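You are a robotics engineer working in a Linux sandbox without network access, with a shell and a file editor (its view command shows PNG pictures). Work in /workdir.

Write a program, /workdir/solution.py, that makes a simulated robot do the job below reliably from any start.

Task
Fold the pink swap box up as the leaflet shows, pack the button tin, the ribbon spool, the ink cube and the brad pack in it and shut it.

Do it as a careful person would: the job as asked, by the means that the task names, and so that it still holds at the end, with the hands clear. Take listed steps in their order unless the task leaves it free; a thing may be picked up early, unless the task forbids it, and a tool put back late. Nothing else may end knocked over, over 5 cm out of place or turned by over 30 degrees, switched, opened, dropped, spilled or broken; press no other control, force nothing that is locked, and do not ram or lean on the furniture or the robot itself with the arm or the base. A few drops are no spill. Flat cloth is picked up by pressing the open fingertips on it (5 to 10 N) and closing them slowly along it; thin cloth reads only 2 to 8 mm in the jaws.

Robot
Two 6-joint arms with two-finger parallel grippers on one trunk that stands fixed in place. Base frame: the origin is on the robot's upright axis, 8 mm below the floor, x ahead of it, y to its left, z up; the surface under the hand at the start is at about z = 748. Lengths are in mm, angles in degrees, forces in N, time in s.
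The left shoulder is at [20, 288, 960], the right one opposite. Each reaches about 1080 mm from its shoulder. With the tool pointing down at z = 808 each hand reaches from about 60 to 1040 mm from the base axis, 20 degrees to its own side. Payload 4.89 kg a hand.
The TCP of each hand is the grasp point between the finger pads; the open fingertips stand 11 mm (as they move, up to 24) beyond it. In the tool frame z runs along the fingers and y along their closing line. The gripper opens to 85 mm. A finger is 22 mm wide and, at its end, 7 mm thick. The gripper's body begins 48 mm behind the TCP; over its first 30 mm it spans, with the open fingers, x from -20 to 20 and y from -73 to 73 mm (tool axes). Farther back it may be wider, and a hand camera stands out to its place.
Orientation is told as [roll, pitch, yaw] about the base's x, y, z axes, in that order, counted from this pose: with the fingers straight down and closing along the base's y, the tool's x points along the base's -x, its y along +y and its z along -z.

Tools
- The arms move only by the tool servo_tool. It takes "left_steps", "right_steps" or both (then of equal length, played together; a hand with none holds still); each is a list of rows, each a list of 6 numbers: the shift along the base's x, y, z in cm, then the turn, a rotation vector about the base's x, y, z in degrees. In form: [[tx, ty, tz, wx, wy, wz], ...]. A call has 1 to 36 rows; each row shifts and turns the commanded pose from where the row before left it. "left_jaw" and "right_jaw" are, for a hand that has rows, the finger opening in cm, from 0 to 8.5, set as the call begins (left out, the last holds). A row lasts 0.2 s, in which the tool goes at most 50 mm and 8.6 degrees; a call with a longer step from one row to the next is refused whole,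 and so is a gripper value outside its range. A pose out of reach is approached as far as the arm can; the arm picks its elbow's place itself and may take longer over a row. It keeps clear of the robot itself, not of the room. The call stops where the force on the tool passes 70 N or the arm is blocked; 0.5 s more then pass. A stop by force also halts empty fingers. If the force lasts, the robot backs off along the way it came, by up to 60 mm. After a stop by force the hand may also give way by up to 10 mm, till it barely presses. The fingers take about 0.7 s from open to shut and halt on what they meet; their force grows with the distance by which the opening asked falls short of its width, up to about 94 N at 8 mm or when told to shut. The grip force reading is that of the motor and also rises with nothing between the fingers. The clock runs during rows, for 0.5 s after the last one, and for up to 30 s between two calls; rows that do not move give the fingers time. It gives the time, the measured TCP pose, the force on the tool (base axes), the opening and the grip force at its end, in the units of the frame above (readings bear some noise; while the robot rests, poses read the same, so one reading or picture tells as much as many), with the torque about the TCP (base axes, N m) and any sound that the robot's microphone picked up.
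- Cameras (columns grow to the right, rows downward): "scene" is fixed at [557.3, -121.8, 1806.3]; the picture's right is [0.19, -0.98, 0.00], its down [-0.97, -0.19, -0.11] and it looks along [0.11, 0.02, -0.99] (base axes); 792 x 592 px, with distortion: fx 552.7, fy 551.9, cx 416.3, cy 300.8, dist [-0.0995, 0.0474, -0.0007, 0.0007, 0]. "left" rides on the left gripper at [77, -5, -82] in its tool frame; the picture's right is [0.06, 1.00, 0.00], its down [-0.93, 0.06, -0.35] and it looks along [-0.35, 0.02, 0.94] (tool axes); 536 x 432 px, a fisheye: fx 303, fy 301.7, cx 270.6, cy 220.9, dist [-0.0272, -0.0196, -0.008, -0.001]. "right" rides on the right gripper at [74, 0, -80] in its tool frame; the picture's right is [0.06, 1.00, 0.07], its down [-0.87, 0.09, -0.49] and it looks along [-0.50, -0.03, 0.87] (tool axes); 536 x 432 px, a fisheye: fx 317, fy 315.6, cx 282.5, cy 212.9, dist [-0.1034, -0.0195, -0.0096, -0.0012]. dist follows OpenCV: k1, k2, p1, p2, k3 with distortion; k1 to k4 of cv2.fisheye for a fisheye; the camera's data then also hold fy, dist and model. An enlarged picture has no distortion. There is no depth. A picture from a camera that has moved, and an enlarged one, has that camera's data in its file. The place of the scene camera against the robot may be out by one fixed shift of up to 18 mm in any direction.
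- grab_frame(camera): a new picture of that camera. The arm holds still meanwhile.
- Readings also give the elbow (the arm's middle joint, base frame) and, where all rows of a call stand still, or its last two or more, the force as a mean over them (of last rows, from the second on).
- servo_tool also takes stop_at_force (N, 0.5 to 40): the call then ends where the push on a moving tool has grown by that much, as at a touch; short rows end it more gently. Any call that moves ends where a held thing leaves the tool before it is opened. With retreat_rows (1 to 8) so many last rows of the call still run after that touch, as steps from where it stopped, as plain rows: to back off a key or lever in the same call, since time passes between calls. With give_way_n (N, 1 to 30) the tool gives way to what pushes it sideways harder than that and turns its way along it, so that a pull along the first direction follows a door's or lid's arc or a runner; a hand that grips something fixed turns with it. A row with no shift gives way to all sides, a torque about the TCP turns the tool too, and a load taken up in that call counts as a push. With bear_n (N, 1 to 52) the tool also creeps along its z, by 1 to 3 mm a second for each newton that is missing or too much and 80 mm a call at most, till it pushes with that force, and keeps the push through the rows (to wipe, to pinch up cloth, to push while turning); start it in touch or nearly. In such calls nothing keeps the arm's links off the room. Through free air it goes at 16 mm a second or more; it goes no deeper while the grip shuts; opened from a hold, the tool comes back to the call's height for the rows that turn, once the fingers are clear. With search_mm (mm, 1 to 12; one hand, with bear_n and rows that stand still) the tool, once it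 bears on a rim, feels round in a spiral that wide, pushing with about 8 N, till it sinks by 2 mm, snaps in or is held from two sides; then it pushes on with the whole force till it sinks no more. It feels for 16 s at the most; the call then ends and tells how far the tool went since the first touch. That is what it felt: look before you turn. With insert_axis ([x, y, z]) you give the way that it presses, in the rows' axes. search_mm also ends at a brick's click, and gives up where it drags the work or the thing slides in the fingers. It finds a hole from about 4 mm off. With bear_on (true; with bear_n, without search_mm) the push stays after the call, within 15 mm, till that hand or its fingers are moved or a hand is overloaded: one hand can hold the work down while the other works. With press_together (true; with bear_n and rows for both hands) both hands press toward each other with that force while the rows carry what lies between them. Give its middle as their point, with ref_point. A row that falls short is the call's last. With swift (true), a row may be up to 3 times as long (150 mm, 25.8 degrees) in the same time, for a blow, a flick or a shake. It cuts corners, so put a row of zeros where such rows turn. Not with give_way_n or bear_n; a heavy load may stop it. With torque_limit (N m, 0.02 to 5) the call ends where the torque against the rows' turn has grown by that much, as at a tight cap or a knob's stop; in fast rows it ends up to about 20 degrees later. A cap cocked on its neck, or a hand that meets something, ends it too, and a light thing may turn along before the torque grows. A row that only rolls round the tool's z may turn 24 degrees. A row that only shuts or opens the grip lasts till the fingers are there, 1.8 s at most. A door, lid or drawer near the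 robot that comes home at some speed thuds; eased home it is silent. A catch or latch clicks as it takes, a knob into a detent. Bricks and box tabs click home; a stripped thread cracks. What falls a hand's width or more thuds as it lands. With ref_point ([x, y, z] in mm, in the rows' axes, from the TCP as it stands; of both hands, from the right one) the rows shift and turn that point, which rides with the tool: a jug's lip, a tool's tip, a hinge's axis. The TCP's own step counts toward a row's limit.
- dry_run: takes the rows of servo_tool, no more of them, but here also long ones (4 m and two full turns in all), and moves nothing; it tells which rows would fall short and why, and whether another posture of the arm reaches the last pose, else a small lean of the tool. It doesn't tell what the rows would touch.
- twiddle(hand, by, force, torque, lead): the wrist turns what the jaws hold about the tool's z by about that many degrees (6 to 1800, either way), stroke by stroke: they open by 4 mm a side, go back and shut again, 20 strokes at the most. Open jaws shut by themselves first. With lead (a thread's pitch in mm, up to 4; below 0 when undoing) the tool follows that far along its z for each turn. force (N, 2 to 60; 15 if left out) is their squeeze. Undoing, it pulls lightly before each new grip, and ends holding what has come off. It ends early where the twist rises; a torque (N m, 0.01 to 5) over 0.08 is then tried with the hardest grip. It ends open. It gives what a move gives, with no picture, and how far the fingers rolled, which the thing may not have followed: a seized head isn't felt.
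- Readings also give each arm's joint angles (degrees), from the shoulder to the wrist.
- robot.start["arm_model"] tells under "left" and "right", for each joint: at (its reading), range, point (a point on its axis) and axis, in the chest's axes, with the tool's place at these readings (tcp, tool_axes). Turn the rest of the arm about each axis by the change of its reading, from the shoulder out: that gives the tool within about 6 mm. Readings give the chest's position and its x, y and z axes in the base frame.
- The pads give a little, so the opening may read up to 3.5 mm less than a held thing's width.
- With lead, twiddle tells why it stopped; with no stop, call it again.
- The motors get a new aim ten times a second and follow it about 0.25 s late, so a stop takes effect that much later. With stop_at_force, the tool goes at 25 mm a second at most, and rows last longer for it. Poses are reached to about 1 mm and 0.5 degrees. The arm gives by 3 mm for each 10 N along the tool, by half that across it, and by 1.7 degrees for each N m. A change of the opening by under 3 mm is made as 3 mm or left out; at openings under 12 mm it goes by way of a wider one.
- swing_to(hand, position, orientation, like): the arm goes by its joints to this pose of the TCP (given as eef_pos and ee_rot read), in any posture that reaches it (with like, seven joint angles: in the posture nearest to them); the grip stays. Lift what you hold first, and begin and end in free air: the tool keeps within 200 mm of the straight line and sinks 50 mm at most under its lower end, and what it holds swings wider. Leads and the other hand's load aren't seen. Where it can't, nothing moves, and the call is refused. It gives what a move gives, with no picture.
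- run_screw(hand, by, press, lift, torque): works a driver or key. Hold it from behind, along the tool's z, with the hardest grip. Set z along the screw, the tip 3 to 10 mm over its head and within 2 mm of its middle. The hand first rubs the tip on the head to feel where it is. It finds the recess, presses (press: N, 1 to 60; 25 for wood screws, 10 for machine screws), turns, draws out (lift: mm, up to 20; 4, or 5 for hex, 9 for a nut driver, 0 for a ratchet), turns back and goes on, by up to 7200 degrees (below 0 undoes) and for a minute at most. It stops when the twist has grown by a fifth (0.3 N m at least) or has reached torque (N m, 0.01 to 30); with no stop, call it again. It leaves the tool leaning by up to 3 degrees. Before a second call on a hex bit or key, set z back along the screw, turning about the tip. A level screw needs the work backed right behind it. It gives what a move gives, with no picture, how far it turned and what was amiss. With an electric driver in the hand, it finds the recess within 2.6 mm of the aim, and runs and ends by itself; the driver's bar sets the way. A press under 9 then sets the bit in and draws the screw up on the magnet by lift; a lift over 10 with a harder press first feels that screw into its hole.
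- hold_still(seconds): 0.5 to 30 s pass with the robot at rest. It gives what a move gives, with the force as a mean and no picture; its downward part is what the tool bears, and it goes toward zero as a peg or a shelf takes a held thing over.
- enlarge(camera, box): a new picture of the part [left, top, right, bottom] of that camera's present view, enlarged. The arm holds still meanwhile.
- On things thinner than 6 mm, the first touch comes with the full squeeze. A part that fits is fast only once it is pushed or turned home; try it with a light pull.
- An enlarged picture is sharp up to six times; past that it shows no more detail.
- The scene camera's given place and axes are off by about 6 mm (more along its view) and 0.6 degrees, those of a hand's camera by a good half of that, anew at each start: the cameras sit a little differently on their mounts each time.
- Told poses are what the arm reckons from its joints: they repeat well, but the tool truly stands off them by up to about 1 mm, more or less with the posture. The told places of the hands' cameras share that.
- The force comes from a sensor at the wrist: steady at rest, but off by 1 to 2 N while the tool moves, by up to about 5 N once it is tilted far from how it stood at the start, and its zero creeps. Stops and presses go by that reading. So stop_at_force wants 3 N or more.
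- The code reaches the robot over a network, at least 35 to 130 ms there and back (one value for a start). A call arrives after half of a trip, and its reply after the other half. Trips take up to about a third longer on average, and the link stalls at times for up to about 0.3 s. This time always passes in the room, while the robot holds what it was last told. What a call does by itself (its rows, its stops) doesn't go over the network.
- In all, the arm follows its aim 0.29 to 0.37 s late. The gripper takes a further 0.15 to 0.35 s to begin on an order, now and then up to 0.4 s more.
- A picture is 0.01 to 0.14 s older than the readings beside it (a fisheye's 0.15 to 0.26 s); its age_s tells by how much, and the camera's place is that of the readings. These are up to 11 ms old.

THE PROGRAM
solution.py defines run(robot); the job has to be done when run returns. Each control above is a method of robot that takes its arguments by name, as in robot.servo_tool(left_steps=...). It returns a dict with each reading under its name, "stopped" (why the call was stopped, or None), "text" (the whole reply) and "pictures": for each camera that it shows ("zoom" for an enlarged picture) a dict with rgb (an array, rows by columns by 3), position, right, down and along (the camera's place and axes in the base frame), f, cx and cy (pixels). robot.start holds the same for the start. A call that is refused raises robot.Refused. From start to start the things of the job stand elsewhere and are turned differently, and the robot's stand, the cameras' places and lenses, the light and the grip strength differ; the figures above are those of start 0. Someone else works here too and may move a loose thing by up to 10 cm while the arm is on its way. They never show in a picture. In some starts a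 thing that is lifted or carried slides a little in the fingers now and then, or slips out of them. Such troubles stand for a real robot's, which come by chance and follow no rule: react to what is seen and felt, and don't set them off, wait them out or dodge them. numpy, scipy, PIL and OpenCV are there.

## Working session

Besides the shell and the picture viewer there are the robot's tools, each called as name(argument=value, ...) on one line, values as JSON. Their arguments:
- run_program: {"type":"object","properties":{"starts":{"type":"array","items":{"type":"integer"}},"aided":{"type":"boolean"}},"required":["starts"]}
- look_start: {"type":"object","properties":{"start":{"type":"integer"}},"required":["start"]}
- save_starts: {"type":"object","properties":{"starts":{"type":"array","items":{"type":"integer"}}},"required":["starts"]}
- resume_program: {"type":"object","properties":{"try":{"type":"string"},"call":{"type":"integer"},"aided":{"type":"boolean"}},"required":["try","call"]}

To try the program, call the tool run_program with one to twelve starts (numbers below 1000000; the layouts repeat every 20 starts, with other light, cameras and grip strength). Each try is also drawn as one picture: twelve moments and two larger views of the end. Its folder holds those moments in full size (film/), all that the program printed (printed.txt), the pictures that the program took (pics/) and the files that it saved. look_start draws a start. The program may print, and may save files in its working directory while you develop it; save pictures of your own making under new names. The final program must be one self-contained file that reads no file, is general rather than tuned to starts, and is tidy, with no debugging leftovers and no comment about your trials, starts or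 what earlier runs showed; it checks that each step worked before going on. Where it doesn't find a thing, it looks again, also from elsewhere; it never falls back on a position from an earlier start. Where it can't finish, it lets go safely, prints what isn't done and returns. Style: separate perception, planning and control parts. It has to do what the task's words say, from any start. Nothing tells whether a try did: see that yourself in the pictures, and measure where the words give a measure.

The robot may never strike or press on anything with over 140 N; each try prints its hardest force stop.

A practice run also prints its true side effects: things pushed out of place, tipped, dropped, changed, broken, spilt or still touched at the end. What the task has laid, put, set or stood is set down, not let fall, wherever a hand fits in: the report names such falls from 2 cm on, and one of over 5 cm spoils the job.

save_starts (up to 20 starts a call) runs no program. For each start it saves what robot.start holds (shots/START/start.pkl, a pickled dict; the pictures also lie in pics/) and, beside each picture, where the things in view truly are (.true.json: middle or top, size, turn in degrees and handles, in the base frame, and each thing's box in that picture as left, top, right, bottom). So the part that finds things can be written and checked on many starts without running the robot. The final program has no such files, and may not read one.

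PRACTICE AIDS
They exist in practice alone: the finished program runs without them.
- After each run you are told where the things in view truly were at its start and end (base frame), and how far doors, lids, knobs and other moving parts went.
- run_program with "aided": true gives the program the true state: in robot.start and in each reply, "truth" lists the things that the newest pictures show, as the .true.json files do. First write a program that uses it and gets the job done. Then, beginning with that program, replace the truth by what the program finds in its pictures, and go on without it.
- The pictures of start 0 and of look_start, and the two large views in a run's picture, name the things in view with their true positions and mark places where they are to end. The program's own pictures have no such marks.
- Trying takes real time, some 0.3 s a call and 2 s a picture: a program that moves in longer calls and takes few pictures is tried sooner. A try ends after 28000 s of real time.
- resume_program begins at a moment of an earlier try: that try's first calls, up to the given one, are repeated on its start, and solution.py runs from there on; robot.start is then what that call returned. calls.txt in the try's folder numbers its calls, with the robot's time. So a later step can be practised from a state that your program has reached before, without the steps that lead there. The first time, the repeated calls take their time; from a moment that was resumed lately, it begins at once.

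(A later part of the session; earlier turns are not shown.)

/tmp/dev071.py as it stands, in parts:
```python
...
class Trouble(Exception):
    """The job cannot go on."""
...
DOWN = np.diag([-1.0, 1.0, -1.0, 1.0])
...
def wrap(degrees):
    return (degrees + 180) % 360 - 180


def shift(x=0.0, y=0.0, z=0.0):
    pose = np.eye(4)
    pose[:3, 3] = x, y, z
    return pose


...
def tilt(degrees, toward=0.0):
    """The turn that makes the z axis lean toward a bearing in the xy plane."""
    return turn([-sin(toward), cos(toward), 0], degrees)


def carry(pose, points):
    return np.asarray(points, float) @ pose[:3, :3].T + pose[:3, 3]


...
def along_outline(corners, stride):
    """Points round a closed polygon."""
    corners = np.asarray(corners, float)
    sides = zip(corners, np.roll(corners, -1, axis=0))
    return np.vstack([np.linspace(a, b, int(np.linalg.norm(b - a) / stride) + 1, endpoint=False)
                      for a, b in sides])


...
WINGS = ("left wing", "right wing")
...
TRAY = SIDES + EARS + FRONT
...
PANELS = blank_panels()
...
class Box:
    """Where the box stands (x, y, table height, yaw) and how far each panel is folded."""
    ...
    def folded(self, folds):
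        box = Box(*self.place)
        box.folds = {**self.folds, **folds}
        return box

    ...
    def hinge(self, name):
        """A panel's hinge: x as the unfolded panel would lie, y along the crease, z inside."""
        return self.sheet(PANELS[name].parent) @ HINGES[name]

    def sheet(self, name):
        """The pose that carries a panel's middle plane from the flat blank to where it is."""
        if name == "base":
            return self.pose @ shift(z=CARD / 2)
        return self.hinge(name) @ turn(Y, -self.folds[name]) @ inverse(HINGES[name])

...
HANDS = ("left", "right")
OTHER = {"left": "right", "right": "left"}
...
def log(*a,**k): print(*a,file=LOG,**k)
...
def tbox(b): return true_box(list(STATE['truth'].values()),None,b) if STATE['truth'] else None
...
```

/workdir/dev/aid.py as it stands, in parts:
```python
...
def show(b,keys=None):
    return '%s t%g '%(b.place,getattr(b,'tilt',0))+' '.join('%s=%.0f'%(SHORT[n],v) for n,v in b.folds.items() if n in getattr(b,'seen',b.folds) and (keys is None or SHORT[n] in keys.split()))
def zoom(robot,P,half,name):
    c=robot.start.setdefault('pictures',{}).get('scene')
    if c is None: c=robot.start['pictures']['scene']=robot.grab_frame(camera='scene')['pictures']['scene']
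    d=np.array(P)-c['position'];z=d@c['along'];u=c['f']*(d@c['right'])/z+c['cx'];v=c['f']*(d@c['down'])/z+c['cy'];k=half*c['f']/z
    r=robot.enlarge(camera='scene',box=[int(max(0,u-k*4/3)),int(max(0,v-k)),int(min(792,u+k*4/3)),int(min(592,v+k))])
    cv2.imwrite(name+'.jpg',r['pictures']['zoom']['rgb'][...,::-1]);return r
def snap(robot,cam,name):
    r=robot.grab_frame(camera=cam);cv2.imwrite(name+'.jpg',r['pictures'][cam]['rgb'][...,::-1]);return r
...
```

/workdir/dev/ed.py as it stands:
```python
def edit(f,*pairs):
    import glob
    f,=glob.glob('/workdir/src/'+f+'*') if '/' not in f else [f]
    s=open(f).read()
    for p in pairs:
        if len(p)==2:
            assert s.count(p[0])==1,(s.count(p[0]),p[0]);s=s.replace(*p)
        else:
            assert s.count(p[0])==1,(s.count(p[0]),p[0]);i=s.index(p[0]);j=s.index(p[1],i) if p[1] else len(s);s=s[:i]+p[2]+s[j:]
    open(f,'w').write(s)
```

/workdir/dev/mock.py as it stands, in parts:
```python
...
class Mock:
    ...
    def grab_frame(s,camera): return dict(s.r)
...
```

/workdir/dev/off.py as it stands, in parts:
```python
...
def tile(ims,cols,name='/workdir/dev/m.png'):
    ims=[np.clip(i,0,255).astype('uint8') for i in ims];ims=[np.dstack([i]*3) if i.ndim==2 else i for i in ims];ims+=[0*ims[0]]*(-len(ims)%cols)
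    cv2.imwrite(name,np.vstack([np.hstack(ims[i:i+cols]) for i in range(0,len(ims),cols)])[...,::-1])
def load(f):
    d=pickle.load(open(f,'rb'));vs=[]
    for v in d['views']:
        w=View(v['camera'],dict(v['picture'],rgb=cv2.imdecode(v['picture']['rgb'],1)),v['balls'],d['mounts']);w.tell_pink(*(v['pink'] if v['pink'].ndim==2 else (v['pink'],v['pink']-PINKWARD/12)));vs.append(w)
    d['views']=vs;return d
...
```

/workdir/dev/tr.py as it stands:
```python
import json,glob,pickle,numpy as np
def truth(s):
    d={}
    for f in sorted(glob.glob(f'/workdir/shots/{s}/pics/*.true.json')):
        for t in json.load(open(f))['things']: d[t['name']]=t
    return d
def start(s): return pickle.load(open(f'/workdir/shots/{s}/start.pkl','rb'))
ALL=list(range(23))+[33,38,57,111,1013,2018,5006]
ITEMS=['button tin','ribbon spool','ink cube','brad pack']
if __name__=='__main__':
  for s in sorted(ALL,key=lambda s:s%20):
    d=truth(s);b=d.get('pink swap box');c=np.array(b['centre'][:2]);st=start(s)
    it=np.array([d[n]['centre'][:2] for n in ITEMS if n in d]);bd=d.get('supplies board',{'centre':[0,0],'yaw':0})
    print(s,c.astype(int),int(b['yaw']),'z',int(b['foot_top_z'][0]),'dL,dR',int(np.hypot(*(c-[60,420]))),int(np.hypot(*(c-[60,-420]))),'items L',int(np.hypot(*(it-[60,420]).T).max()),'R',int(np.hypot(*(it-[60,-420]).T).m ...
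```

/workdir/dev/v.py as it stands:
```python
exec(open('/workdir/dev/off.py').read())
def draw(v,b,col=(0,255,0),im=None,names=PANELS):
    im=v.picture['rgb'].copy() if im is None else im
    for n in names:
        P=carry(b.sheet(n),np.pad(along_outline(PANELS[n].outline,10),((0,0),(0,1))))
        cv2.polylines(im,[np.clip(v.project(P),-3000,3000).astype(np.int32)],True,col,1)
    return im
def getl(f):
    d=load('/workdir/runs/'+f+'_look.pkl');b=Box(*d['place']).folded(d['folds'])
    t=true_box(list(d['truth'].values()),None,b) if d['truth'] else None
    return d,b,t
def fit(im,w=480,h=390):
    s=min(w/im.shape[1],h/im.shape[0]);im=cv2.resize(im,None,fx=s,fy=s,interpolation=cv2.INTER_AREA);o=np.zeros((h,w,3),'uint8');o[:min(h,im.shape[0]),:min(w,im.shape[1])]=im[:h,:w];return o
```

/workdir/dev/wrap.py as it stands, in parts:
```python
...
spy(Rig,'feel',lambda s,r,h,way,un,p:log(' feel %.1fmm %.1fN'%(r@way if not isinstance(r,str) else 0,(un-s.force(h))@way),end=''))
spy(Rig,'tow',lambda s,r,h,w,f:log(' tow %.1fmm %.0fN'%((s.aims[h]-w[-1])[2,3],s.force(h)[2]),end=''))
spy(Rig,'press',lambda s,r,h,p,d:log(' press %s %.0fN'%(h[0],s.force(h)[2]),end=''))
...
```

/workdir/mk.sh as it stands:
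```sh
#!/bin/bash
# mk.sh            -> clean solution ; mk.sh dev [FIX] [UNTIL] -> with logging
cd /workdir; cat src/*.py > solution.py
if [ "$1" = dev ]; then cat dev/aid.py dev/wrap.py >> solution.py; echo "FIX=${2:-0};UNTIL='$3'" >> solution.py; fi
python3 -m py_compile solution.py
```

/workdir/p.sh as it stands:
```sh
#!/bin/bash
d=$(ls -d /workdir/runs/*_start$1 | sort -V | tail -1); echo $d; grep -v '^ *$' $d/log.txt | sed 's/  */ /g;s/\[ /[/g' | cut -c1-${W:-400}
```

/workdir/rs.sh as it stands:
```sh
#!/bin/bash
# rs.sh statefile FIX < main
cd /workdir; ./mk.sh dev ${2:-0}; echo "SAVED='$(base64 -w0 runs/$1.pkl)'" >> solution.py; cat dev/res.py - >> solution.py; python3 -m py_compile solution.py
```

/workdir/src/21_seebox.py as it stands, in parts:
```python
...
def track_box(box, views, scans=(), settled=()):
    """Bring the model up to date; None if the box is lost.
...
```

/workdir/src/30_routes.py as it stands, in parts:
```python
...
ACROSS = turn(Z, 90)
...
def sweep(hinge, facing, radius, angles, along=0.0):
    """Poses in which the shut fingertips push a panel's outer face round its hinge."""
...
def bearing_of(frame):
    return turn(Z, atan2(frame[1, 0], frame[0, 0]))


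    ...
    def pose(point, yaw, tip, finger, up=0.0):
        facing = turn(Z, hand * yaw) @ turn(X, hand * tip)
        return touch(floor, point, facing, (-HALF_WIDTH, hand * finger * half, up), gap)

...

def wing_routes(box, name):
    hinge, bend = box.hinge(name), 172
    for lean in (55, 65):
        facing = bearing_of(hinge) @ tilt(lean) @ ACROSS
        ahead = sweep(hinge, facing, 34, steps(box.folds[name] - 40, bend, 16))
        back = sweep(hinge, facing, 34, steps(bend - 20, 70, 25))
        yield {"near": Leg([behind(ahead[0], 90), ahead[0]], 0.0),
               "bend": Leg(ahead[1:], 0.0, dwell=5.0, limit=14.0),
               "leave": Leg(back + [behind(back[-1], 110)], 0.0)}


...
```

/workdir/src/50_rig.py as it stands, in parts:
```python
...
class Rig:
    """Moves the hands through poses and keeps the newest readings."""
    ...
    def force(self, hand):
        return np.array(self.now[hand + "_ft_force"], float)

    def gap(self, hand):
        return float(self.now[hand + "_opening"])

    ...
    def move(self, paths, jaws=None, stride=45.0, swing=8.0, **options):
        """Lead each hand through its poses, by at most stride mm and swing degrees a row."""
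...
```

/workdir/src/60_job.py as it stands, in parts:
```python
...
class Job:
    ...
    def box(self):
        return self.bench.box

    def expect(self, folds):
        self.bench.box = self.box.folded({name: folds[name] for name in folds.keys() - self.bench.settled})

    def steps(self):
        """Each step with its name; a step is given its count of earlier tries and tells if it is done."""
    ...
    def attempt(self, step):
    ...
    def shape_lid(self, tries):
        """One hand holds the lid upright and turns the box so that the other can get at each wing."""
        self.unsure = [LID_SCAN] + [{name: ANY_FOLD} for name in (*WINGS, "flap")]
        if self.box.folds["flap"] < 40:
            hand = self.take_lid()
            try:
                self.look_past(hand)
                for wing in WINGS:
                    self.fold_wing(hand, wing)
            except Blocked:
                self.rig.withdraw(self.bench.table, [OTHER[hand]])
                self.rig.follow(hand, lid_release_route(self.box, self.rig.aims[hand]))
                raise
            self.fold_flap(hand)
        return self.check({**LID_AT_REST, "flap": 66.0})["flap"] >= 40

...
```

```bash
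cd /workdir && cat > /tmp/a.py <<'E'
exec(open('/workdir/dev/off.py').read())
b0=Box(0,0,0,0).folded(dict.fromkeys(TRAY,90.))
print(PANELS['left wing'].outline.round(1).tolist(),PANELS['left back ear'].outline.round(1).tolist())
print('ear top',carry(b0.sheet('left back ear'),np.pad(PANELS['left back ear'].outline,((0,0),(0,1)))).round(1).tolist())
W=np.pad(along_outline(PANELS['left wing'].outline,0.5),((0,0),(0,1)))
print('bw \\ sum',*range(70,101,5))
for bw in range(30,75,4):
    row=[]
    for tot in range(70,101,5):
        c=99
        for w in range(20,170,5):
            P=carry(b0.folded({'back wall':bw,'lid':tot-bw,'left wing':w}).sheet('left wing'),W)
            c=min(c,np.maximum(P[:,1]-80,P[:,2]-51).min())
        row.append('%5.1f'%c)
    print(bw,*row)
E
python3 /tmp/a.py; python3 - <<'E'
import re,glob
for f in sorted(glob.glob('/workdir/runs/07[14]*/log.txt')):
    t=re.sub(r' +',' ',open(f).read())
    if '# shape_lid' not in t: continue
    a,b=t.split('# shape_lid',1);b=b.split('# pack')[0]
    print(f[14:25].replace('start',''),re.findall(r' (bw=\S+ l=\S+)',a)[-1:],re.findall(r'tow (\S+) ',b),[' '.join(re.findall(r'\b(?:bw|l)=\d+',x)) for x in re.findall(r'dwell([^:\n]*)',b)[:3]],re.findall(r'\n L\d+[^\n]*? (bw=\S+)',b)[:1])
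E
```

```text
[[-87.0, 279.0], [-129.2, 261.5], [-129.2, 184.0], [-121.0, 168.0], [-111.0, 153.0], [-103.5, 144.0], [-96.0, 139.3], [-87.0, 138.0]] [[-95.5, 137.4], [-129.5, 137.4], [-139.7, 118.5], [-139.7, 78.3], [-95.5, 78.3]]
ear top [[-32.4, 78.3, 5.5], [-32.4, 78.3, 39.5], [-51.3, 78.3, 49.7], [-91.5, 78.3, 49.7], [-91.5, 78.3, 5.5]]
bw \ sum 70 75 80 85 90 95 100
30  25.1  21.3  17.7  14.6  11.4   8.4   5.4
34  23.8  20.5  17.4  14.4  11.6   8.7   5.9
38  22.7  19.7  16.8  14.1  11.5   8.9   6.3
42  21.4  18.7  16.0  13.5  11.1   8.9   6.5
46  20.0  17.5  15.1  12.9  10.7   8.6   6.4
50  18.3  16.1  14.1  12.0  10.1   8.1   6.2
54  16.8  14.8  13.1  11.2   9.6   7.8   6.0
58  15.2  13.5  11.8  10.3   8.8   7.3   5.8
62  13.4  11.9  10.6   9.3   8.0   6.7   5.3
66  12.0  10.9   9.7   8.6   7.5   6.3   5.0
70  10.7   9.8   9.0   8.0   7.1   6.0   5.1
74   9.3   8.6   7.8   7.1   6.4   5.7   4.9
071_26 ['bw=12 l=24'] ['-0.6mm'] ['l=8 bw=83', '', 'l=36 bw=55'] ['bw=52']
071_42 ['bw=29 l=10'] ['-1.1mm'] ['l=7 bw=85', '', ''] ['bw=59(-4)']
071_43 ['bw=30 l=8'] ['3.0mm'] ['bw=86', '', 'l=22'] ['bw=64(-5)']
071_50 ['bw=25 l=17'] ['0.5mm'] ['l=11 bw=81', '', ''] ['bw=59']
071_51 ['bw=24 l=17'] ['1.7mm'] ['l=9 bw=83', '', ''] ['bw=63']
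071_52 ['bw=14 l=23'] ['-2.6mm'] ['l=7 bw=85', 'l=39', 'l=38 bw=52'] ['bw=54']
071_53 ['bw=9 l=25'] ['-4.0mm'] ['l=6 bw=85', '', 'l=40 bw=50'] ['bw=51']
071_54 ['bw=18 l=25'] ['1.4mm'] ['l=6 bw=86', '', ''] ['bw=58']
071_55 ['bw=28 l=11'] ['0.1mm'] ['l=7 bw=85', '', ''] ['bw=68']
074_41 ['bw=16 l=24'] ['-1.8mm'] ['l=9 bw=83', '', ''] ['bw=52']
074_44 ['bw=28 l=11'] ['-0.4mm'] ['l=6 bw=86', '', ''] ['bw=61(-6)']
074_47 ['bw=31 l=7'] ['1.8mm'] ['bw=87', 'l=19 bw=71', ''] ['bw=67']
074_49 ['bw=28 l=13'] ['1.9mm'] ['l=8 bw=83', '', ''] ['bw=63']
074_56 ['bw=24 l=17'] ['2.3mm'] ['l=7 bw=84', '', ''] ['bw=58']
074_59 ['bw=27 l=14'] ['0.6mm'] ['l=6 bw=86', '', ''] ['bw=62']
074_60 ['bw=30 l=8'] ['0.2mm'] ['l=3 bw=88', 'bw=71', ''] ['bw=65(-5)']
074_65 ['bw=16 l=26'] ['0.4mm'] ['l=7 bw=85', 'l=34 bw=57', ''] ['bw=55']
074_77 ['bw=19 l=23'] ['4.8mm'] ['l=6 bw=86', '', ''] ['bw=54']
074_78 ['bw=16 l=25'] ['3.3mm'] ['l=8 bw=83', '', ''] ['bw=58']
```

```bash
cd /workdir && head -2 runs/075_start48/calls.txt; tail -1 runs/075_start48/calls.txt; grep -n " 508\.[0-9] s" runs/075_start48/calls.txt; ls runs/075_start48 | grep state; sed -n '/^def snap/,/^def /p' dev/aid.py; sed -n '/^def show/,/^def /p' dev/aid.py
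```

```text
1 3.0 s servo_tool
2 3.1 s enlarge
408 778.0 s enlarge
287:287 508.0 s enlarge
state_0.pkl
state_44.pkl
def snap(robot,cam,name):
    r=robot.grab_frame(camera=cam);cv2.imwrite(name+'.jpg',r['pictures'][cam]['rgb'][...,::-1]);return r
def patch_start(robot):
def show(b,keys=None):
    return '%s t%g '%(b.place,getattr(b,'tilt',0))+' '.join('%s=%.0f'%(SHORT[n],v) for n,v in b.folds.items() if n in getattr(b,'seen',b.folds) and (keys is None or SHORT[n] in keys.split()))
def zoom(robot,P,half,name):
```

```bash
cd /workdir && sed -n '/^def zoom/,/^def /p' dev/aid.py | head -8; ./rs.sh 075_start48/state_44 <<'E'
def main(job):
    f=Rig.follow
    def follow(s,h,route,*n):
        if 'bend' in route and route['bend'].limit==14:
            f(s,h,route,'near')
            for k,p in enumerate(route['bend'].poses):
                s.move({h:[p]});b=job.box;s.robot.grab_frame(camera=h);snap(s.robot,OTHER[h],'o%d'%k);zoom(s.robot,b.hinge('left wing')[:3,3],170,'z%d'%k);t=tbox(b)
                log('\n',k,*[(b.pose[:3,:3].T@s.force(x)).round().astype(int) for x in HANDS],t and show(t,'bw l lw lbe'),end='')
                if np.linalg.norm(s.force(h))>12: break
            raise Trouble('end')
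        f(s,h,route,*n)
    Rig.follow=follow
    job.attempt(job.todo[0][1])
E
```

```text
def zoom(robot,P,half,name):
    c=robot.start.setdefault('pictures',{}).get('scene')
    if c is None: c=robot.start['pictures']['scene']=robot.grab_frame(camera='scene')['pictures']['scene']
    d=np.array(P)-c['position'];z=d@c['along'];u=c['f']*(d@c['right'])/z+c['cx'];v=c['f']*(d@c['down'])/z+c['cy'];k=half*c['f']/z
    r=robot.enlarge(camera='scene',box=[int(max(0,u-k*4/3)),int(max(0,v-k)),int(min(792,u+k*4/3)),int(min(592,v+k))])
    cv2.imwrite(name+'.jpg',r['pictures']['zoom']['rgb'][...,::-1]);return r
def snap(robot,cam,name):
```

resume_program(try="075_start48", call=287, aided=true)

```text
start 48: the program ran to its end; ended at 584 s after 69 calls; force stops 0; side effects: swap lid is still touched; swap flap is still touched; swap left dust is still touched; picture: runs/076_start48/film.png
truly, at the start (base frame, mm): pink swap box middle [593.0, -113.0, 751.0], turned -109.0 degrees; button tin middle [682.0, -403.0, 765.0], turned 18.0 degrees; pink swap box inside top [595.0, -114.0, 752.0], turned -109.0 degrees; ribbon spool middle [644.0, -327.0, 765.0], turned -37.0 degrees; ink cube middle [577.0, -334.0, 765.0], turned 96.0 degrees; brad pack middle [583.0, -442.0, 763.0], turned 3.0 degrees; pink swap box left front ear middle [529.0, 32.0, 751.0], turned to -0.0 degrees (shut 90.0, open 0.0); pink swap box left side middle [631.0, -3.0, 751.0], turned to 0.0 degrees (shut 90.0, open 0.0); pink swap box front wall middle [492.0, -79.0, 751.0], turned to -0.0 degrees (shut 90.0, open 0.0); pink swap box wall top middle [465.0, -69.0, 751.0], turned to -0.0 degrees (shut 90.0, open 0.0); pink swap box inner wall middle [439.0, -60.0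, 751.0], turned to -0.0 degrees (shut 90.0, open 0.0); pink swap box left back ear middle [731.0, -38.0, 751.0], turned to 0.0 degrees (shut 90.0, open 0.0); pink swap box back wall middle [694.0, -148.0, 751.0], turned to -0.0 degrees (shut 90.0, open 0.0); pink swap box right front ear middle [453.0, -188.0, 751.0], turned to -0.0 degrees (shut 90.0, open 0.0); pink swap box right side middle [555.0, -224.0, 751.0], turned to 0.0 degrees (shut 90.0, open 0.0); supplies board middle [630.0, -384.0, 752.0], turned 93.0 degrees
truly, at the end (base frame, mm): pink swap box middle [598.0, -143.0, 752.0], turned -43.0 degrees; button tin middle [682.0, -403.0, 765.0], turned 18.0 degrees; pink swap box inside top [599.0, -142.0, 754.0], turned -43.0 degrees; ribbon spool middle [644.0, -327.0, 765.0], turned -37.0 degrees; ink cube middle [577.0, -334.0, 765.0], turned 96.0 degrees; brad pack middle [583.0, -442.0, 763.0], turned 3.0 degrees; pink swap box lid flap middle [680.0, -51.0, 961.0], turned to 1.9 degrees (shut 90.0, open 0.0); pink swap box left lid wing middle [599.0, -4.0, 867.0], turned to 72.7 degrees (shut 90.0, open 0.0); pink swap box lid middle [679.0, -54.0, 864.0], turned to 42.3 degrees (shut 90.0, open 0.0); pink swap box left back ear middle [607.0, -41.0, 776.0], turned to 87.7 degrees (shut 90.0, open 0.0); pink swap box right lid wing middle [757.0, -127.0, 869.0], turned to 0.0 degrees (shut 90.0, open 0.0); pink swap box left side middle [532.0, -80.0, 776.0], turned to 90.5 degrees (shut 90.0, open 0.0); pink swap box back wall middle [666.0, -70.0, 770.0], turned to 45.4 degrees (shut 90.0, open 0.0); pink swap box right back ear middle [696.0, -131.0, 777.0], turned to 95.0 degrees (shut 90.0, open 0.0); pink swap box right side middle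 [664.0, -205.0, 779.0], turned to 91.4 degrees (shut 90.0, open 0.0); pink swap box wall top middle [544.0, -199.0, 802.0], turned to 91.5 degrees (shut 90.0, open 0.0)
truly, parts that move: pink swap box left front ear turns from 90 (shut) to 0 (open) degrees: -0 at the start, -0 to -0 on the way, -0 at the end; pink swap box left side turns from 90 (shut) to 0 (open) degrees: 0 at the start, 0 to 90.5 on the way, 90.5 at the end; pink swap box front wall turns from 90 (shut) to 0 (open) degrees: -0 at the start, -0 to 89.4 on the way, 89.4 at the end; pink swap box wall top turns from 90 (shut) to 0 (open) degrees: -0 at the start, -0 to 91.5 on the way, 91.5 at the end; pink swap box inner wall turns from 90 (shut) to 0 (open) degrees: -0 at the start, -0 to 87.7 on the way, 87.7 at the end; pink swap box left back ear turns from 90 (shut) to 0 (open) degrees: 0 at the start, 0 to 87.8 on the way, 87.7 at the end; pink swap box back wall turns from 90 (shut) to 0 (open) degrees: -0 at the start, -0 to 79.9 on the way, 45.4 at the end; pink swap box right front ear turns from 90 (shut) to 0 (open) degrees: -0 at the start, -0 to 89.6 on the way, 89.6 at the end
```

```bash
cd /workdir && W=200 ./p.sh 48 | tail -22 | head -17; cat > /tmp/a.py <<'E'
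exec(open('/workdir/dev/v.py').read())
tile([fit(cv2.imread('runs/076_start48/%s.jpg'%n)[...,::-1]) for n in ('z6','z9','o9')],3)
E
python3 /tmp/a.py
```

```text
 10 [-17 0 -1] [16 0 0] [598.3 -142.8 749. -43.3] t1 bw=45 l=42 lbe=88 lw=73e(robot))
 ~~~~^^^^^^^^^^^^^^^
 File "solution.py", line 2399, in main
 job.attempt(job.todo[0][1])
 ~~~~~~~~~~~^^^^^^^^^^^^^^^^
 File "solution.py", line 2361, in attempt
 return _attempt(s,st)
 File "solution.py", line 1920, in attempt
 if step(tries):
 ~~~~^^^^^^^
 File "solution.py", line 2359, in st
 try: return step(k)
 ~~~~^^^
 File "solution.py", line 2102, in shape_lid
 self.fold_wing(hand, wing)
 ~~~~~~~~~~~~~~^^^^^^^^^^^^
 File "solution.py", line 2149, in fold_wing
```

View /workdir/dev/m.png

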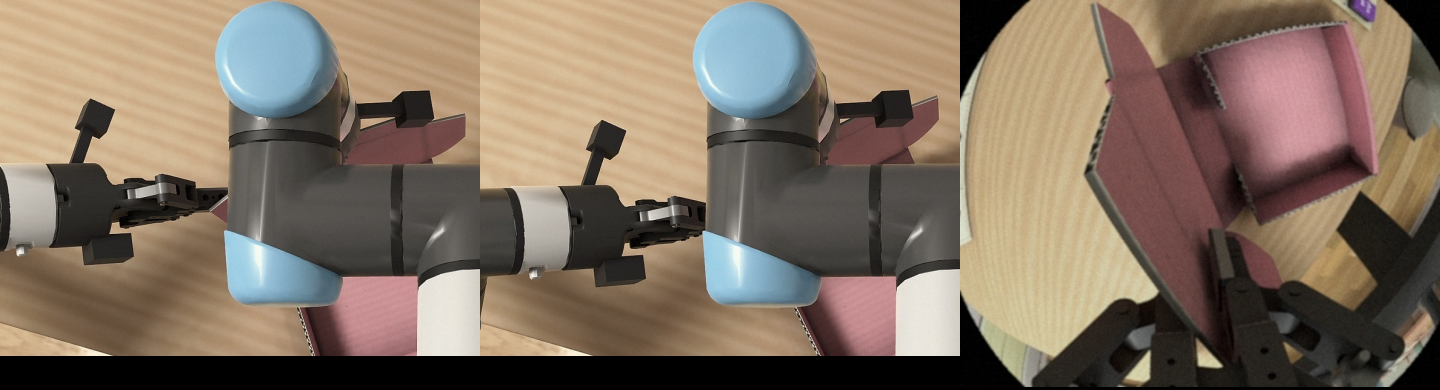

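```bash
cd /workdir && W=130 ./p.sh 48 | head -16; cat > /tmp/a.py <<'E'
exec(open('/workdir/dev/v.py').read())
for f in ('076_start48/001','075_start48/006','075_start48/007','075_start48/009'):
    d,b,t=getl(f);x=track_box(b,d['views'],d['scans'],d['settled']);print(f,show(t,'bw l f'),'|',show(x,'bw l f'))
E
python3 /tmp/a.py
```

```text
/workdir/runs/076_start48
# shape_lid t=508 c0 spin r lw 38 45 spin r rw 37 -90 spin r f 19 60 spin r lw 36 105 spin r rw 35 150 spin r f 19 60 gl 1.0 0.86 
 L1 0.89 fw=90 wt=90 iw=90 bw=48 l=42 ls=90 rs=90 lfe=90 rfe=90 lbe=89 rbe=96
 spin r lw 38 45 r: [1 0 1] l:near [-1 0 -1] t0 bw=46 l=43 f=-0 lbe=88 rbe=95 
 0 [-1 1 -2] [0 0 0] [573.4 -101.2 749. -61.5] t0 bw=46 l=43 lbe=88 lw=0
 1 [0 1 -1] [0 0 0] [573.4 -101.2 749. -61.5] t0 bw=46 l=43 lbe=88 lw=0
 2 [0 2 -1] [0 -1 0] [572.9 -102.9 749. -61. ] t0 bw=46 l=43 lbe=88 lw=2
 3 [0 4 0] [-1 -3 0] [573.4 -107.1 749. -59.5] t0 bw=46 l=43 lbe=88 lw=8
 4 [-5 5 0] [3 -4 0] [576. -112.4 749. -57.8] t0 bw=46 l=43 lbe=88 lw=12
 5 [-6 5 -1] [5 -4 0] [580. -119. 749. -53.9] t0 bw=46 l=42 lbe=88 lw=13
 6 [-8 5 -1] [7 -4 0] [583.4 -125.1 749. -51.1] t0 bw=46 l=42 lbe=88 lw=14
 7 [-10 5 -1] [9 -5 0] [588. -132.6 749. -47.3] t0 bw=46 l=42 lbe=88 lw=14
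 8 [-9 5 -1] [8 -4 1] [595.2 -140. 749. -42.4] t0 bw=46 l=41 lbe=88 lw=38
 9 [-8 5 -1] [7 -4 0] [594.7 -139. 749. -42.6] t0 bw=46 l=42 lbe=88 lw=67
 10 [-17 0 -1] [16 0 0] [598.3 -142.8 749. -43.3] t1 bw=45 l=42 lbe=88 lw=73e(robot))
 ~~~~^^^^^^^^^^^^^^^
076_start48/001 [ 576.  -102.2  749.  -106.4] t0 bw=50 l=40 f=-0 | [ 575.3 -101.1  749.3  254. ] t0 bw=48 l=42 f=-0
075_start48/006 [ 573.5 -118.6  749.   -58. ] t0 bw=56 l=34 f=-0 | [ 572.4 -117.5  749.3  302.3] t0 bw=55 l=34 f=1
075_start48/007 [ 557.1 -105.6  749.   -13.1] t1 bw=53 l=36 f=0 | [ 556.5 -105.8  749.3  347.1] t0 bw=55 l=34 f=-1
075_start48/009 [547.2 -99.9 749.  -60.8] t1 bw=57 l=33 f=0 | [ 546.5 -100.   749.3  299.6] t0 bw=56 l=34 f=1
```

```bash
cd /workdir && python3 - <<'E'
exec(open('dev/ed.py').read())
edit('dev/wrap.py',("log(' tow %.1fmm %.0fN'%((s.aims[h]-w[-1])[2,3],s.force(h)[2]),end='')","log(' tow %.1fmm %.0fN grip %.0fN'%((s.aims[h]-w[-1])[2,3],s.force(h)[2],s.now[h+'_grasp_force']),end='')"))
E
cat > dev/x_wing.py <<'E'
def main(job):
    f=Rig.follow
    def follow(s,h,route,*n):
        if 'bend' in route and route['bend'].limit==14:
            f(s,h,route,'near');b=job.box;hinge=b.hinge('left wing');o=OTHER[h]
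            p0=route['bend'].poses[0];facing=p0@DOWN;facing[:3,3]=0
            for a in (-20,-5,3,8,13,18,25,35,45,60,75,90,110):
                s.move({h:sweep(hinge,facing,np.interp(a,*SPIRAL),[a])});s.robot.grab_frame(camera=o);s.robot.grab_frame(camera='scene');t=tbox(b)
                log('\n',a,(b.pose[:3,:3].T@s.force(h)).round(1),'T%.2f g%.1f/%.0f'%(s.now[o+'_ft_torque'][2],s.gap(o),s.now[o+'_grasp_force']),t and show(t,'lw'),end='')
                if np.linalg.norm(s.force(h))>12: break
            raise Trouble('end')
        f(s,h,route,*n)
    Rig.follow=follow
    with contextlib.suppress(Trouble): job.attempt(job.todo[0][1])
E
(echo "SPIRAL=(10,60),(40,32)"; cat dev/x_wing.py) | ./rs.sh 075_start48/state_44
```

```text
(no output)
```

resume_program(try="075_start48", call=287, aided=true)

```text
start 48: the program ran to its end; ended at 583 s after 61 calls; force stops 0; side effects: swap lid is still touched; swap flap is still touched; swap left dust is still touched; picture: runs/077_start48/film.png
truly, at the start (base frame, mm): pink swap box middle [593.0, -113.0, 751.0], turned -109.0 degrees; button tin middle [682.0, -403.0, 765.0], turned 18.0 degrees; pink swap box inside top [595.0, -114.0, 752.0], turned -109.0 degrees; ribbon spool middle [644.0, -327.0, 765.0], turned -37.0 degrees; ink cube middle [577.0, -334.0, 765.0], turned 96.0 degrees; brad pack middle [583.0, -442.0, 763.0], turned 3.0 degrees; pink swap box left front ear middle [529.0, 32.0, 751.0], turned to -0.0 degrees (shut 90.0, open 0.0); pink swap box left side middle [631.0, -3.0, 751.0], turned to 0.0 degrees (shut 90.0, open 0.0); pink swap box front wall middle [492.0, -79.0, 751.0], turned to -0.0 degrees (shut 90.0, open 0.0); pink swap box wall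 top middle [465.0, -69.0, 751.0], turned to -0.0 degrees (shut 90.0, open 0.0); pink swap box inner wall middle [439.0, -60.0, 751.0], turned to -0.0 degrees (shut 90.0, open 0.0); pink swap box left back ear middle [731.0, -38.0, 751.0], turned to 0.0 degrees (shut 90.0, open 0.0); pink swap box back wall middle [694.0, -148.0, 751.0], turned to -0.0 degrees (shut 90.0, open 0.0); pink swap box right front ear middle [453.0, -188.0, 751.0], turned to -0.0 degrees (shut 90.0, open 0.0); pink swap box right side middle [555.0, -224.0, 751.0], turned to 0.0 degrees (shut 90.0, open 0.0); supplies board middle [630.0, -384.0, 752.0], turned 93.0 degrees
truly, at the end (base frame, mm): pink swap box middle [596.0, -126.0, 751.0], turned -43.0 degrees; button tin middle [682.0, -403.0, 765.0], turned 18.0 degrees; pink swap box inside top [597.0, -125.0, 752.0], turned -43.0 degrees; ribbon spool middle [644.0, -327.0, 765.0], turned -37.0 degrees; ink cube middle [577.0, -334.0, 765.0], turned 96.0 degrees; brad pack middle [583.0, -442.0, 763.0], turned 3.0 degrees; pink swap box lid flap middle [679.0, -37.0, 961.0], turned to 1.7 degrees (shut 90.0, open 0.0); pink swap box left lid wing middle [596.0, 29.0, 868.0], turned to 14.0 degrees (shut 90.0, open 0.0); pink swap box lid middle [677.0, -39.0, 864.0], turned to 40.1 degrees (shut 90.0, open 0.0); pink swap box right lid wing middle [755.0, -112.0, 868.0], turned to 0.0 degrees (shut 90.0, open 0.0); pink swap box left back ear middle [604.0, -25.0, 775.0], turned to 87.6 degrees (shut 90.0, open 0.0); pink swap box back wall middle [663.0, -54.0, 769.0], turned to 47.6 degrees (shut 90.0, open 0.0); pink swap box left side middle [529.0, -64.0, 776.0], turned to 90.5 degrees (shut 90.0, open 0.0); pink swap box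 right back ear middle [694.0, -114.0, 775.0], turned to 95.0 degrees (shut 90.0, open 0.0); pink swap box right side middle [663.0, -188.0, 776.0], turned to 91.4 degrees (shut 90.0, open 0.0); pink swap box wall top middle [543.0, -184.0, 801.0], turned to 91.5 degrees (shut 90.0, open 0.0)
truly, parts that move: pink swap box left front ear turns from 90 (shut) to 0 (open) degrees: -0 at the start, -0 to -0 on the way, -0 at the end; pink swap box left side turns from 90 (shut) to 0 (open) degrees: 0 at the start, 0 to 90.5 on the way, 90.5 at the end; pink swap box front wall turns from 90 (shut) to 0 (open) degrees: -0 at the start, -0 to 89.4 on the way, 89.4 at the end; pink swap box wall top turns from 90 (shut) to 0 (open) degrees: -0 at the start, -0 to 91.5 on the way, 91.5 at the end; pink swap box inner wall turns from 90 (shut) to 0 (open) degrees: -0 at the start, -0 to 87.7 on the way, 87.7 at the end; pink swap box left back ear turns from 90 (shut) to 0 (open) degrees: 0 at the start, 0 to 87.9 on the way, 87.6 at the end; pink swap box back wall turns from 90 (shut) to 0 (open) degrees: -0 at the start, -0 to 79.8 on the way, 47.6 at the end; pink swap box right front ear turns from 90 (shut) to 0 (open) degrees: -0 at the start, -0 to 89.6 on the way, 89.6 at the end
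```

```bash
cd /workdir && W=130 ./p.sh 48 | tail -14
```

```text
 L1 0.90 fw=90 wt=90 iw=90 bw=51 l=40 ls=90 rs=90 lfe=90 rfe=90 lbe=89 rbe=96
 spin r lw 38 45 [0. 15.] r: [0 0 0] l:near [0 0 -1] t0 bw=49 l=41 f=-0 lbe=88 rbe=95 
 -20 [-0.3 0.7 -1.5] T-0.01 g2.9/16 [576.4 -89.2 749. -61.5] t0 lw=0
 -5 [-0.8 0.4 -1.5] T0.01 g2.9/16 [576.4 -89.2 749. -61.5] t0 lw=0
 3 [-0. 1.6 -1.8] T0.06 g2.9/16 [576.1 -89.5 749. -61.3] t0 lw=1
 8 [-0.6 2.6 -1. ] T0.16 g3.2/17 [576. -91. 749. -60.7] t0 lw=4
 13 [-0.4 3.4 -0.2] T0.24 g3.2/16 [576. -91.6 749. -60.4] t0 lw=6
 18 [-2.3 4. 0.6] T0.32 g3.2/17 [576.1 -93. 749. -59.9] t0 lw=9
 25 [-3.8 4.4 0.1] T0.40 g3.5/17 [576.5 -95.4 749. -59.4] t0 lw=12
 35 [-5.3 3.8 -0.2] T0.46 g4.3/18 [578.4 -99. 749. -57.2] t0 lw=13
 45 [-5.7 4. -1.4] T0.49 g5.2/18 [580.3 -103.4 749. -55.2] t0 lw=13
 60 [-7.2 4.4 -1.7] T0.55 g6.1/20 [583.3 -108.1 749. -52.8] t0 lw=13
 75 [-8.6 5.3 -2.1] T0.68 g7.2/20 [587. -114.2 749. -49.6] t0 lw=13
 90 [-11.7 5.4 -0.8] T0.89 g9.9/21 [596.1 -126.4 749. -43.1] t0 lw=14
```

```bash
cd /workdir && for f in runs/*/log.txt runs/*/printed.txt; do x=$(grep -oE "g(2|3|4|2\.[0-9]|3\.[0-9]|9|10|8)/[0-9]+" $f | sort | uniq -c | sort -rn | head -4 | awk '{printf "%s ",$2}'); [ -n "$x" ] && echo -n "${f:5:11}: $x| "; done; echo; python3 - <<'E'
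import pickle
s=pickle.load(open('/workdir/shots/0/start.pkl','rb'));print([k for k in s if not k.startswith(('left','right'))]);print(s['text'][:300])
E
```

```text
037_start9/: g10/54 g10/53 g10/55 | 039_start9/: g9/54 | 046_start37: g10/72 | 047_start37: g10/8 g10/9 g10/72 | 048_start37: g9/72 g9/71 g10/71 g10/3 | 050_start9/: g9/55 g9/54 g10/2 g10/3 | 069_start58: g9/31 g9/30 g10/9 | 070_start58: g9/31 g10/3 | 077_start48: g2.9/16 g3.2/17 g3.5/17 g3.2/16 | 
['stopped', 'text', 't', 'chest position', 'chest axes', 'pictures', 'arm_model']
t: 0.0
left_eef_pos: [544.3, 133.8, 1048.9]
left_ee_rot: [0.1, 0.0, 0.0]
left_ft_force: [0.0, 0.0, 0.0]
left_ft_torque: [0.0, 0.0, 0.0]
left_opening: 85.2
left_grasp_force: 0.0
left_joint angles: [16.8, 8.8, 0.0, 94.4, 103.1, 90.0, 16.8]
left_elbow: [119.9, 395.0, 1380.1]
right_eef_pos: [526.3, -496
```

```bash
cd /workdir && for f in runs/*/log.txt; do x=$(grep -oE "g(0|-0)/[0-9]+" $f | sort | uniq -c | sort -rn | head -2 | awk '{printf "%s ",$2}'); [ -n "$x" ] && echo -n "${f:5:11}: $x| "; done; echo; python3 - <<'E'
import re,glob
W={'button':46,'ribbon':42,'ink':34.5,'brad':34}
for f in sorted(glob.glob('/workdir/runs/07[14]*/log.txt'))+glob.glob('/workdir/runs/062_start58/log.txt'):
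    t=re.sub(r' +',' ',open(f).read());o=[]
    for s in t.split('\n#')[1:]:
        m=s.startswith(' pack') and re.search(r'lower False \S+((?: g[\d.]+/\d+N)+)',s)
        if not m: continue
        g=re.findall(r'g([\d.]+)/(\d+)N',m[1]);n=s.split()[1];cmd=W[n]+1.5-3.1*(len(g)-1)
        if n in('ribbon','ink'): o.append('%.1f:%s'%(float(g[-1][0])-cmd,g[-1][1]))
    print(f[23:25],*o,end=' | ')
E
```

```text
031_start9/: g0/45 g0/44 | 032_start9/: g0/45 g0/44 | 033_start9/: g0/44 g0/45 | 034_start9/: g0/44 | 035_start9/: g0/45 g0/44 | 036_start9/: g0/44 g0/45 | 037_start9/: g0/44 | 038_start9/: g0/44 g0/43 | 039_start9/: g0/44 g0/41 | 041_start13: g0/28 g0/27 | 042_start13: g0/28 g0/27 | 044_start13: g0/28 | 046_start37: g0/62 g0/61 | 047_start37: g0/62 g0/40 | 048_start37: g0/62 g0/40 | 050_start9/: g0/45 g0/42 | 053_start38: g0/47 g0/48 | 065_start36: g0/65 g0/66 | 066_start36: g0/65 g0/66 | 067_start36: g0/65 g0/66 | 068_start36: g0/66 g0/65 | 069_start58: g0/25 g0/21 | 070_start58: g0/25 g0/21 | 
26 4.8:29 3.7:30 | 41 | 42 3.0:17 1.9:16 | 43 4.1:40 2.9:27 | 50 1.8:27 2.1:18 | 51 2.9:20 3.6:19 | 52 2.8:22 1.8:20 | 53 2.4:22 1.8:24 | 54 4.3:34 -0.3:0 2.7:22 | 55 3.9:26 4.2:28 | 41 3.6:16 4.9:18 | 44 3.0:24 2.2:17 | 47 1.5:52 3.1:16 | 48 | 49 4.0:17 3.0:19 | 56 -0.3:0 5.0:42 | 59 2.9:19 3.8:23 | 60 4.0:38 4.9:55 | 65 2.8:19 3.1:23 | 77 2.7:16 2.3:17 | 78 3.9:45 3.8:44 | 58 4.2:17 3.9:16 | 
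```

```bash
cd /workdir && W=400 ./p.sh 47 | grep -A3 "^# pack rib" | cut -c1-300; python3 - <<'E'
exec(open('dev/ed.py').read())
edit('30',("def wing_routes(box, name):","""        back = sweep(hinge, facing, 34, steps(bend - 20""",'''def wing_routes(box, name):
    """Sweep a wing round; the fingers swing wide at first, since the lid may twist away in its pinch."""
    hinge, bend = box.hinge(name), 172
    angles = steps(-40, bend, 16)
    leads = np.interp(angles, (0, 25, 70, 105), (0, 16, 16, 0))
    for lean in (55, 65):
        facing = bearing_of(hinge) @ tilt(lean) @ ACROSS
        ahead = [shift(*(lead * hinge[:3, 2])) @ pose
                 for lead, pose in zip(leads, sweep(hinge, facing, 34, angles))]
'''))
edit('60',("""        if self.box.folds["flap"] < 40:
""","""        if self.box.folds["flap"] < 40:
            self.expect({wing: 0.0 for wing in WINGS if self.box.folds[wing] < 80})
"""))
E
./rs.sh 075_start48/state_44 <<'E'
def main(job):
    for name,step in job.todo: job.attempt(step)
E
```

```text
# pack ribbon spool t=546 c275 I24 rib [0.9 -0.3] lower False -0.0mm g43.1/0N g41.9/52N
 STOP@283 stopped in row 3 (right hand): the held thing left the tool; the commanded pose is now the measured one []
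 g41.9/26N gl 1.4 0.78 g41.9/27N lower True 5.8mm r:leave [0 0 0] I25 rib [0.5 0.3]
# pack ink cube t=572 c293 I26 ink [2.9 0.7 0.3] lower False -0.2mm g36.3/0N g36.0/16N gl 1.0 0.80 g36.0/17N lower True 5.5mm r:leave [-1 0 1] I27 ink [3. 1.2 0.4]
```

resume_program(try="075_start48", call=287, aided=true)

```text
start 48: the program ran to its end; ended at 821 s after 159 calls; force stops 0; side effects: none; picture: runs/078_start48/film.png
truly, at the start (base frame, mm): pink swap box middle [593.0, -113.0, 751.0], turned -109.0 degrees; button tin middle [682.0, -403.0, 765.0], turned 18.0 degrees; pink swap box inside top [595.0, -114.0, 752.0], turned -109.0 degrees; ribbon spool middle [644.0, -327.0, 765.0], turned -37.0 degrees; ink cube middle [577.0, -334.0, 765.0], turned 96.0 degrees; brad pack middle [583.0, -442.0, 763.0], turned 3.0 degrees; pink swap box left front ear middle [529.0, 32.0, 751.0], turned to -0.0 degrees (shut 90.0, open 0.0); pink swap box left side middle [631.0, -3.0, 751.0], turned to 0.0 degrees (shut 90.0, open 0.0); pink swap box front wall middle [492.0, -79.0, 751.0], turned to -0.0 degrees (shut 90.0, open 0.0); pink swap box wall top middle [465.0, -69.0, 751.0], turned to -0.0 degrees (shut 90.0, open 0.0); pink swap box inner wall middle [439.0, -60.0, 751.0], turned to -0.0 degrees (shut 90.0, open 0.0); pink swap box left back ear middle [731.0, -38.0, 751.0], turned to 0.0 degrees (shut 90.0, open 0.0); pink swap box back wall middle [694.0, -148.0, 751.0], turned to -0.0 degrees (shut 90.0, open 0.0); pink swap box right front ear middle [453.0, -188.0, 751.0], turned to -0.0 degrees (shut 90.0, open 0.0); pink swap box right side middle [555.0, -224.0, 751.0], turned to 0.0 degrees (shut 90.0, open 0.0);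 supplies board middle [630.0, -384.0, 752.0], turned 93.0 degrees
truly, at the end (base frame, mm): pink swap box middle [581.0, -92.0, 751.0], turned -46.0 degrees; button tin middle [541.0, -92.0, 762.0], turned 33.0 degrees; pink swap box inside top [582.0, -91.0, 752.0], turned -46.0 degrees; ribbon spool middle [587.0, -42.0, 762.0], turned -23.0 degrees; ink cube middle [585.0, -136.0, 762.0], turned 134.0 degrees; brad pack middle [632.0, -90.0, 761.0], turned 44.0 degrees; pink swap box wall top middle [525.0, -147.0, 801.0], turned to 91.4 degrees (shut 90.0, open 0.0); pink swap box left lid wing middle [525.0, -28.0, 779.0], turned to 96.4 degrees (shut 90.0, open 0.0); pink swap box left side middle [518.0, -27.0, 776.0], turned to 90.5 degrees (shut 90.0, open 0.0); pink swap box front wall middle [522.0, -149.0, 776.0], turned to 89.4 degrees (shut 90.0, open 0.0); pink swap box inner wall middle [527.0, -144.0, 776.0], turned to 87.7 degrees (shut 90.0, open 0.0); pink swap box lid flap middle [531.0, -141.0, 774.0], turned to 85.3 degrees (shut 90.0, open 0.0); pink swap box left back ear middle [594.0, 8.0, 775.0], turned to 89.5 degrees (shut 90.0, open 0.0); pink swap box left front ear middle [482.0, -102.0, 775.0], turned to 89.6 degrees (shut 90.0, open 0.0); pink swap box lid middle [586.0, -88.0, 798.0], turned to 94.5 degrees (shut 90.0, open 0.0); pink swap box back wall middle [641.0, -35.0, 776.0], turned to 87.6 degrees (shut 90.0, open 0.0)
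truly, parts that move: pink swap box left front ear turns from 90 (shut) to 0 (open) degrees: -0 at the start, -0 to 89.6 on the way, 89.6 at the end; pink swap box left side turns from 90 (shut) to 0 (open) degrees: 0 at the start, 0 to 90.5 on the way, 90.5 at the end; pink swap box front wall turns from 90 (shut) to 0 (open) degrees: -0 at the start, -0 to 89.5 on the way, 89.4 at the end; pink swap box wall top turns from 90 (shut) to 0 (open) degrees: -0 at the start, -0 to 91.5 on the way, 91.4 at the end; pink swap box inner wall turns from 90 (shut) to 0 (open) degrees: -0 at the start, -0 to 87.7 on the way, 87.7 at the end; pink swap box left back ear turns from 90 (shut) to 0 (open) degrees: 0 at the start, 0 to 89.5 on the way, 89.5 at the end; pink swap box back wall turns from 90 (shut) to 0 (open) degrees: -0 at the start, -0 to 88.6 on the way, 87.6 at the end; pink swap box right front ear turns from 90 (shut) to 0 (open) degrees: -0 at the start, -0 to 89.6 on the way, 89.6 at the end
```

```bash
cd /workdir && W=330 ./p.sh 48
```

```text
/workdir/runs/078_start48
# shape_lid t=508 c0 spin r lw 38 45 spin r rw 37 -90 spin r f 19 60 spin r lw 36 105 spin r rw 35 150 spin r f 19 60 gl 0.6 0.85 press l 31N r: [-2 0 2] tow -3.0mm -2N grip 17N dwell 31N 4N f=-4 l=17 bw=78
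 L1 0.89 fw=90 wt=90 iw=90 bw=50 l=40 ls=90 rs=90 lfe=90 rfe=90 lbe=89 rbe=96
 spin r lw 38 45 r: [0 0 -1] dwell 5N 4N lw=165 l: [-1 0 -2] 
 L2 moved [-0. -4. -0.] 0.85 bw=48 f=1 lw=91(-6)
 spin r rw 36 -135 [0. 15.] r: [0 0 -1] dwell 6N 4N rw=164 lw=97 l: [-1 -1 -2] 
 L3 moved [4. -1. -0.] 0.89 f=-4(-5) lw=98 rw=94
 spin r f 17 150 r: [0 1 -1] 
 L4 0.96 bw=48 f=2 lw=95 rw=90(-6)
 press l 32N dwell 32N 1N f=116 l=16 rw=96 lw=97 bw=10 r: [-1 1 -1] 
 L5 0.84 bw=20 l=29(+5) f=60 rw=96
# pack button tin t=673 c62 I6 but [1.9 0.9] lower False 0.2mm g47.3/0N g44.4/0N g41.5/0N g41.5/18N gl 2.2 0.76 g41.5/18N lower True 5.4mm r:leave [0 0 0] I7 but [-2. 1.4]
# pack ribbon spool t=701 c80 I8 rib [1.9 1.9] lower False -0.3mm g43.2/0N g42.3/4N g42.3/19N gl 0.6 0.79 g42.3/19N lower True 5.1mm r:leave [1 0 -1] I9 rib [0.4 1.4]
# pack ink cube t=726 c97 I10 ink [4.2 1.7 1.1] lower False 0.2mm g36.8/1N g36.8/20N gl 0.5 0.79 g36.8/20N lower True 5.3mm r:leave [0 -1 0] I11 ink [2.4 2. 2. ]
# pack brad pack t=749 c113 I12 bra [2.4 -0.3 -0.4] lower False -0.1mm g36.0/0N g35.1/5N g34.8/12N gl 0.8 0.79 g34.8/12N lower True 12.8mm r:leave [0 0 -1] I13 bra [1.6 1.8 2. ]
# shut t=774 c130 
 L14 0.86 l=29(+4)
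 gl 0.8 0.72 l:near+raise [0 1 2] t0 bw=11 l=63 f=69 l:dive [0 -1 0] t0 bw=34 l=39 lbe=88 rbe=95 l:stand+spread to 28+spread to 57+spread to 85+swing [0 0 1] t0 bw=88 l=62 f=67 lbe=90 rbe=95 r:near+bend [0 -5 2] t0 bw=84 l=68 f=109 lbe=89 rbe=92 r:away [0 0 -1] t0 bw=86 l=80 f=92 lbe=89 rbe=90 l:down [0 0 2] t0 bw=88 l=92 f=88 l
 L15 0.85 bw=86 l=94 f=60(-25)
```

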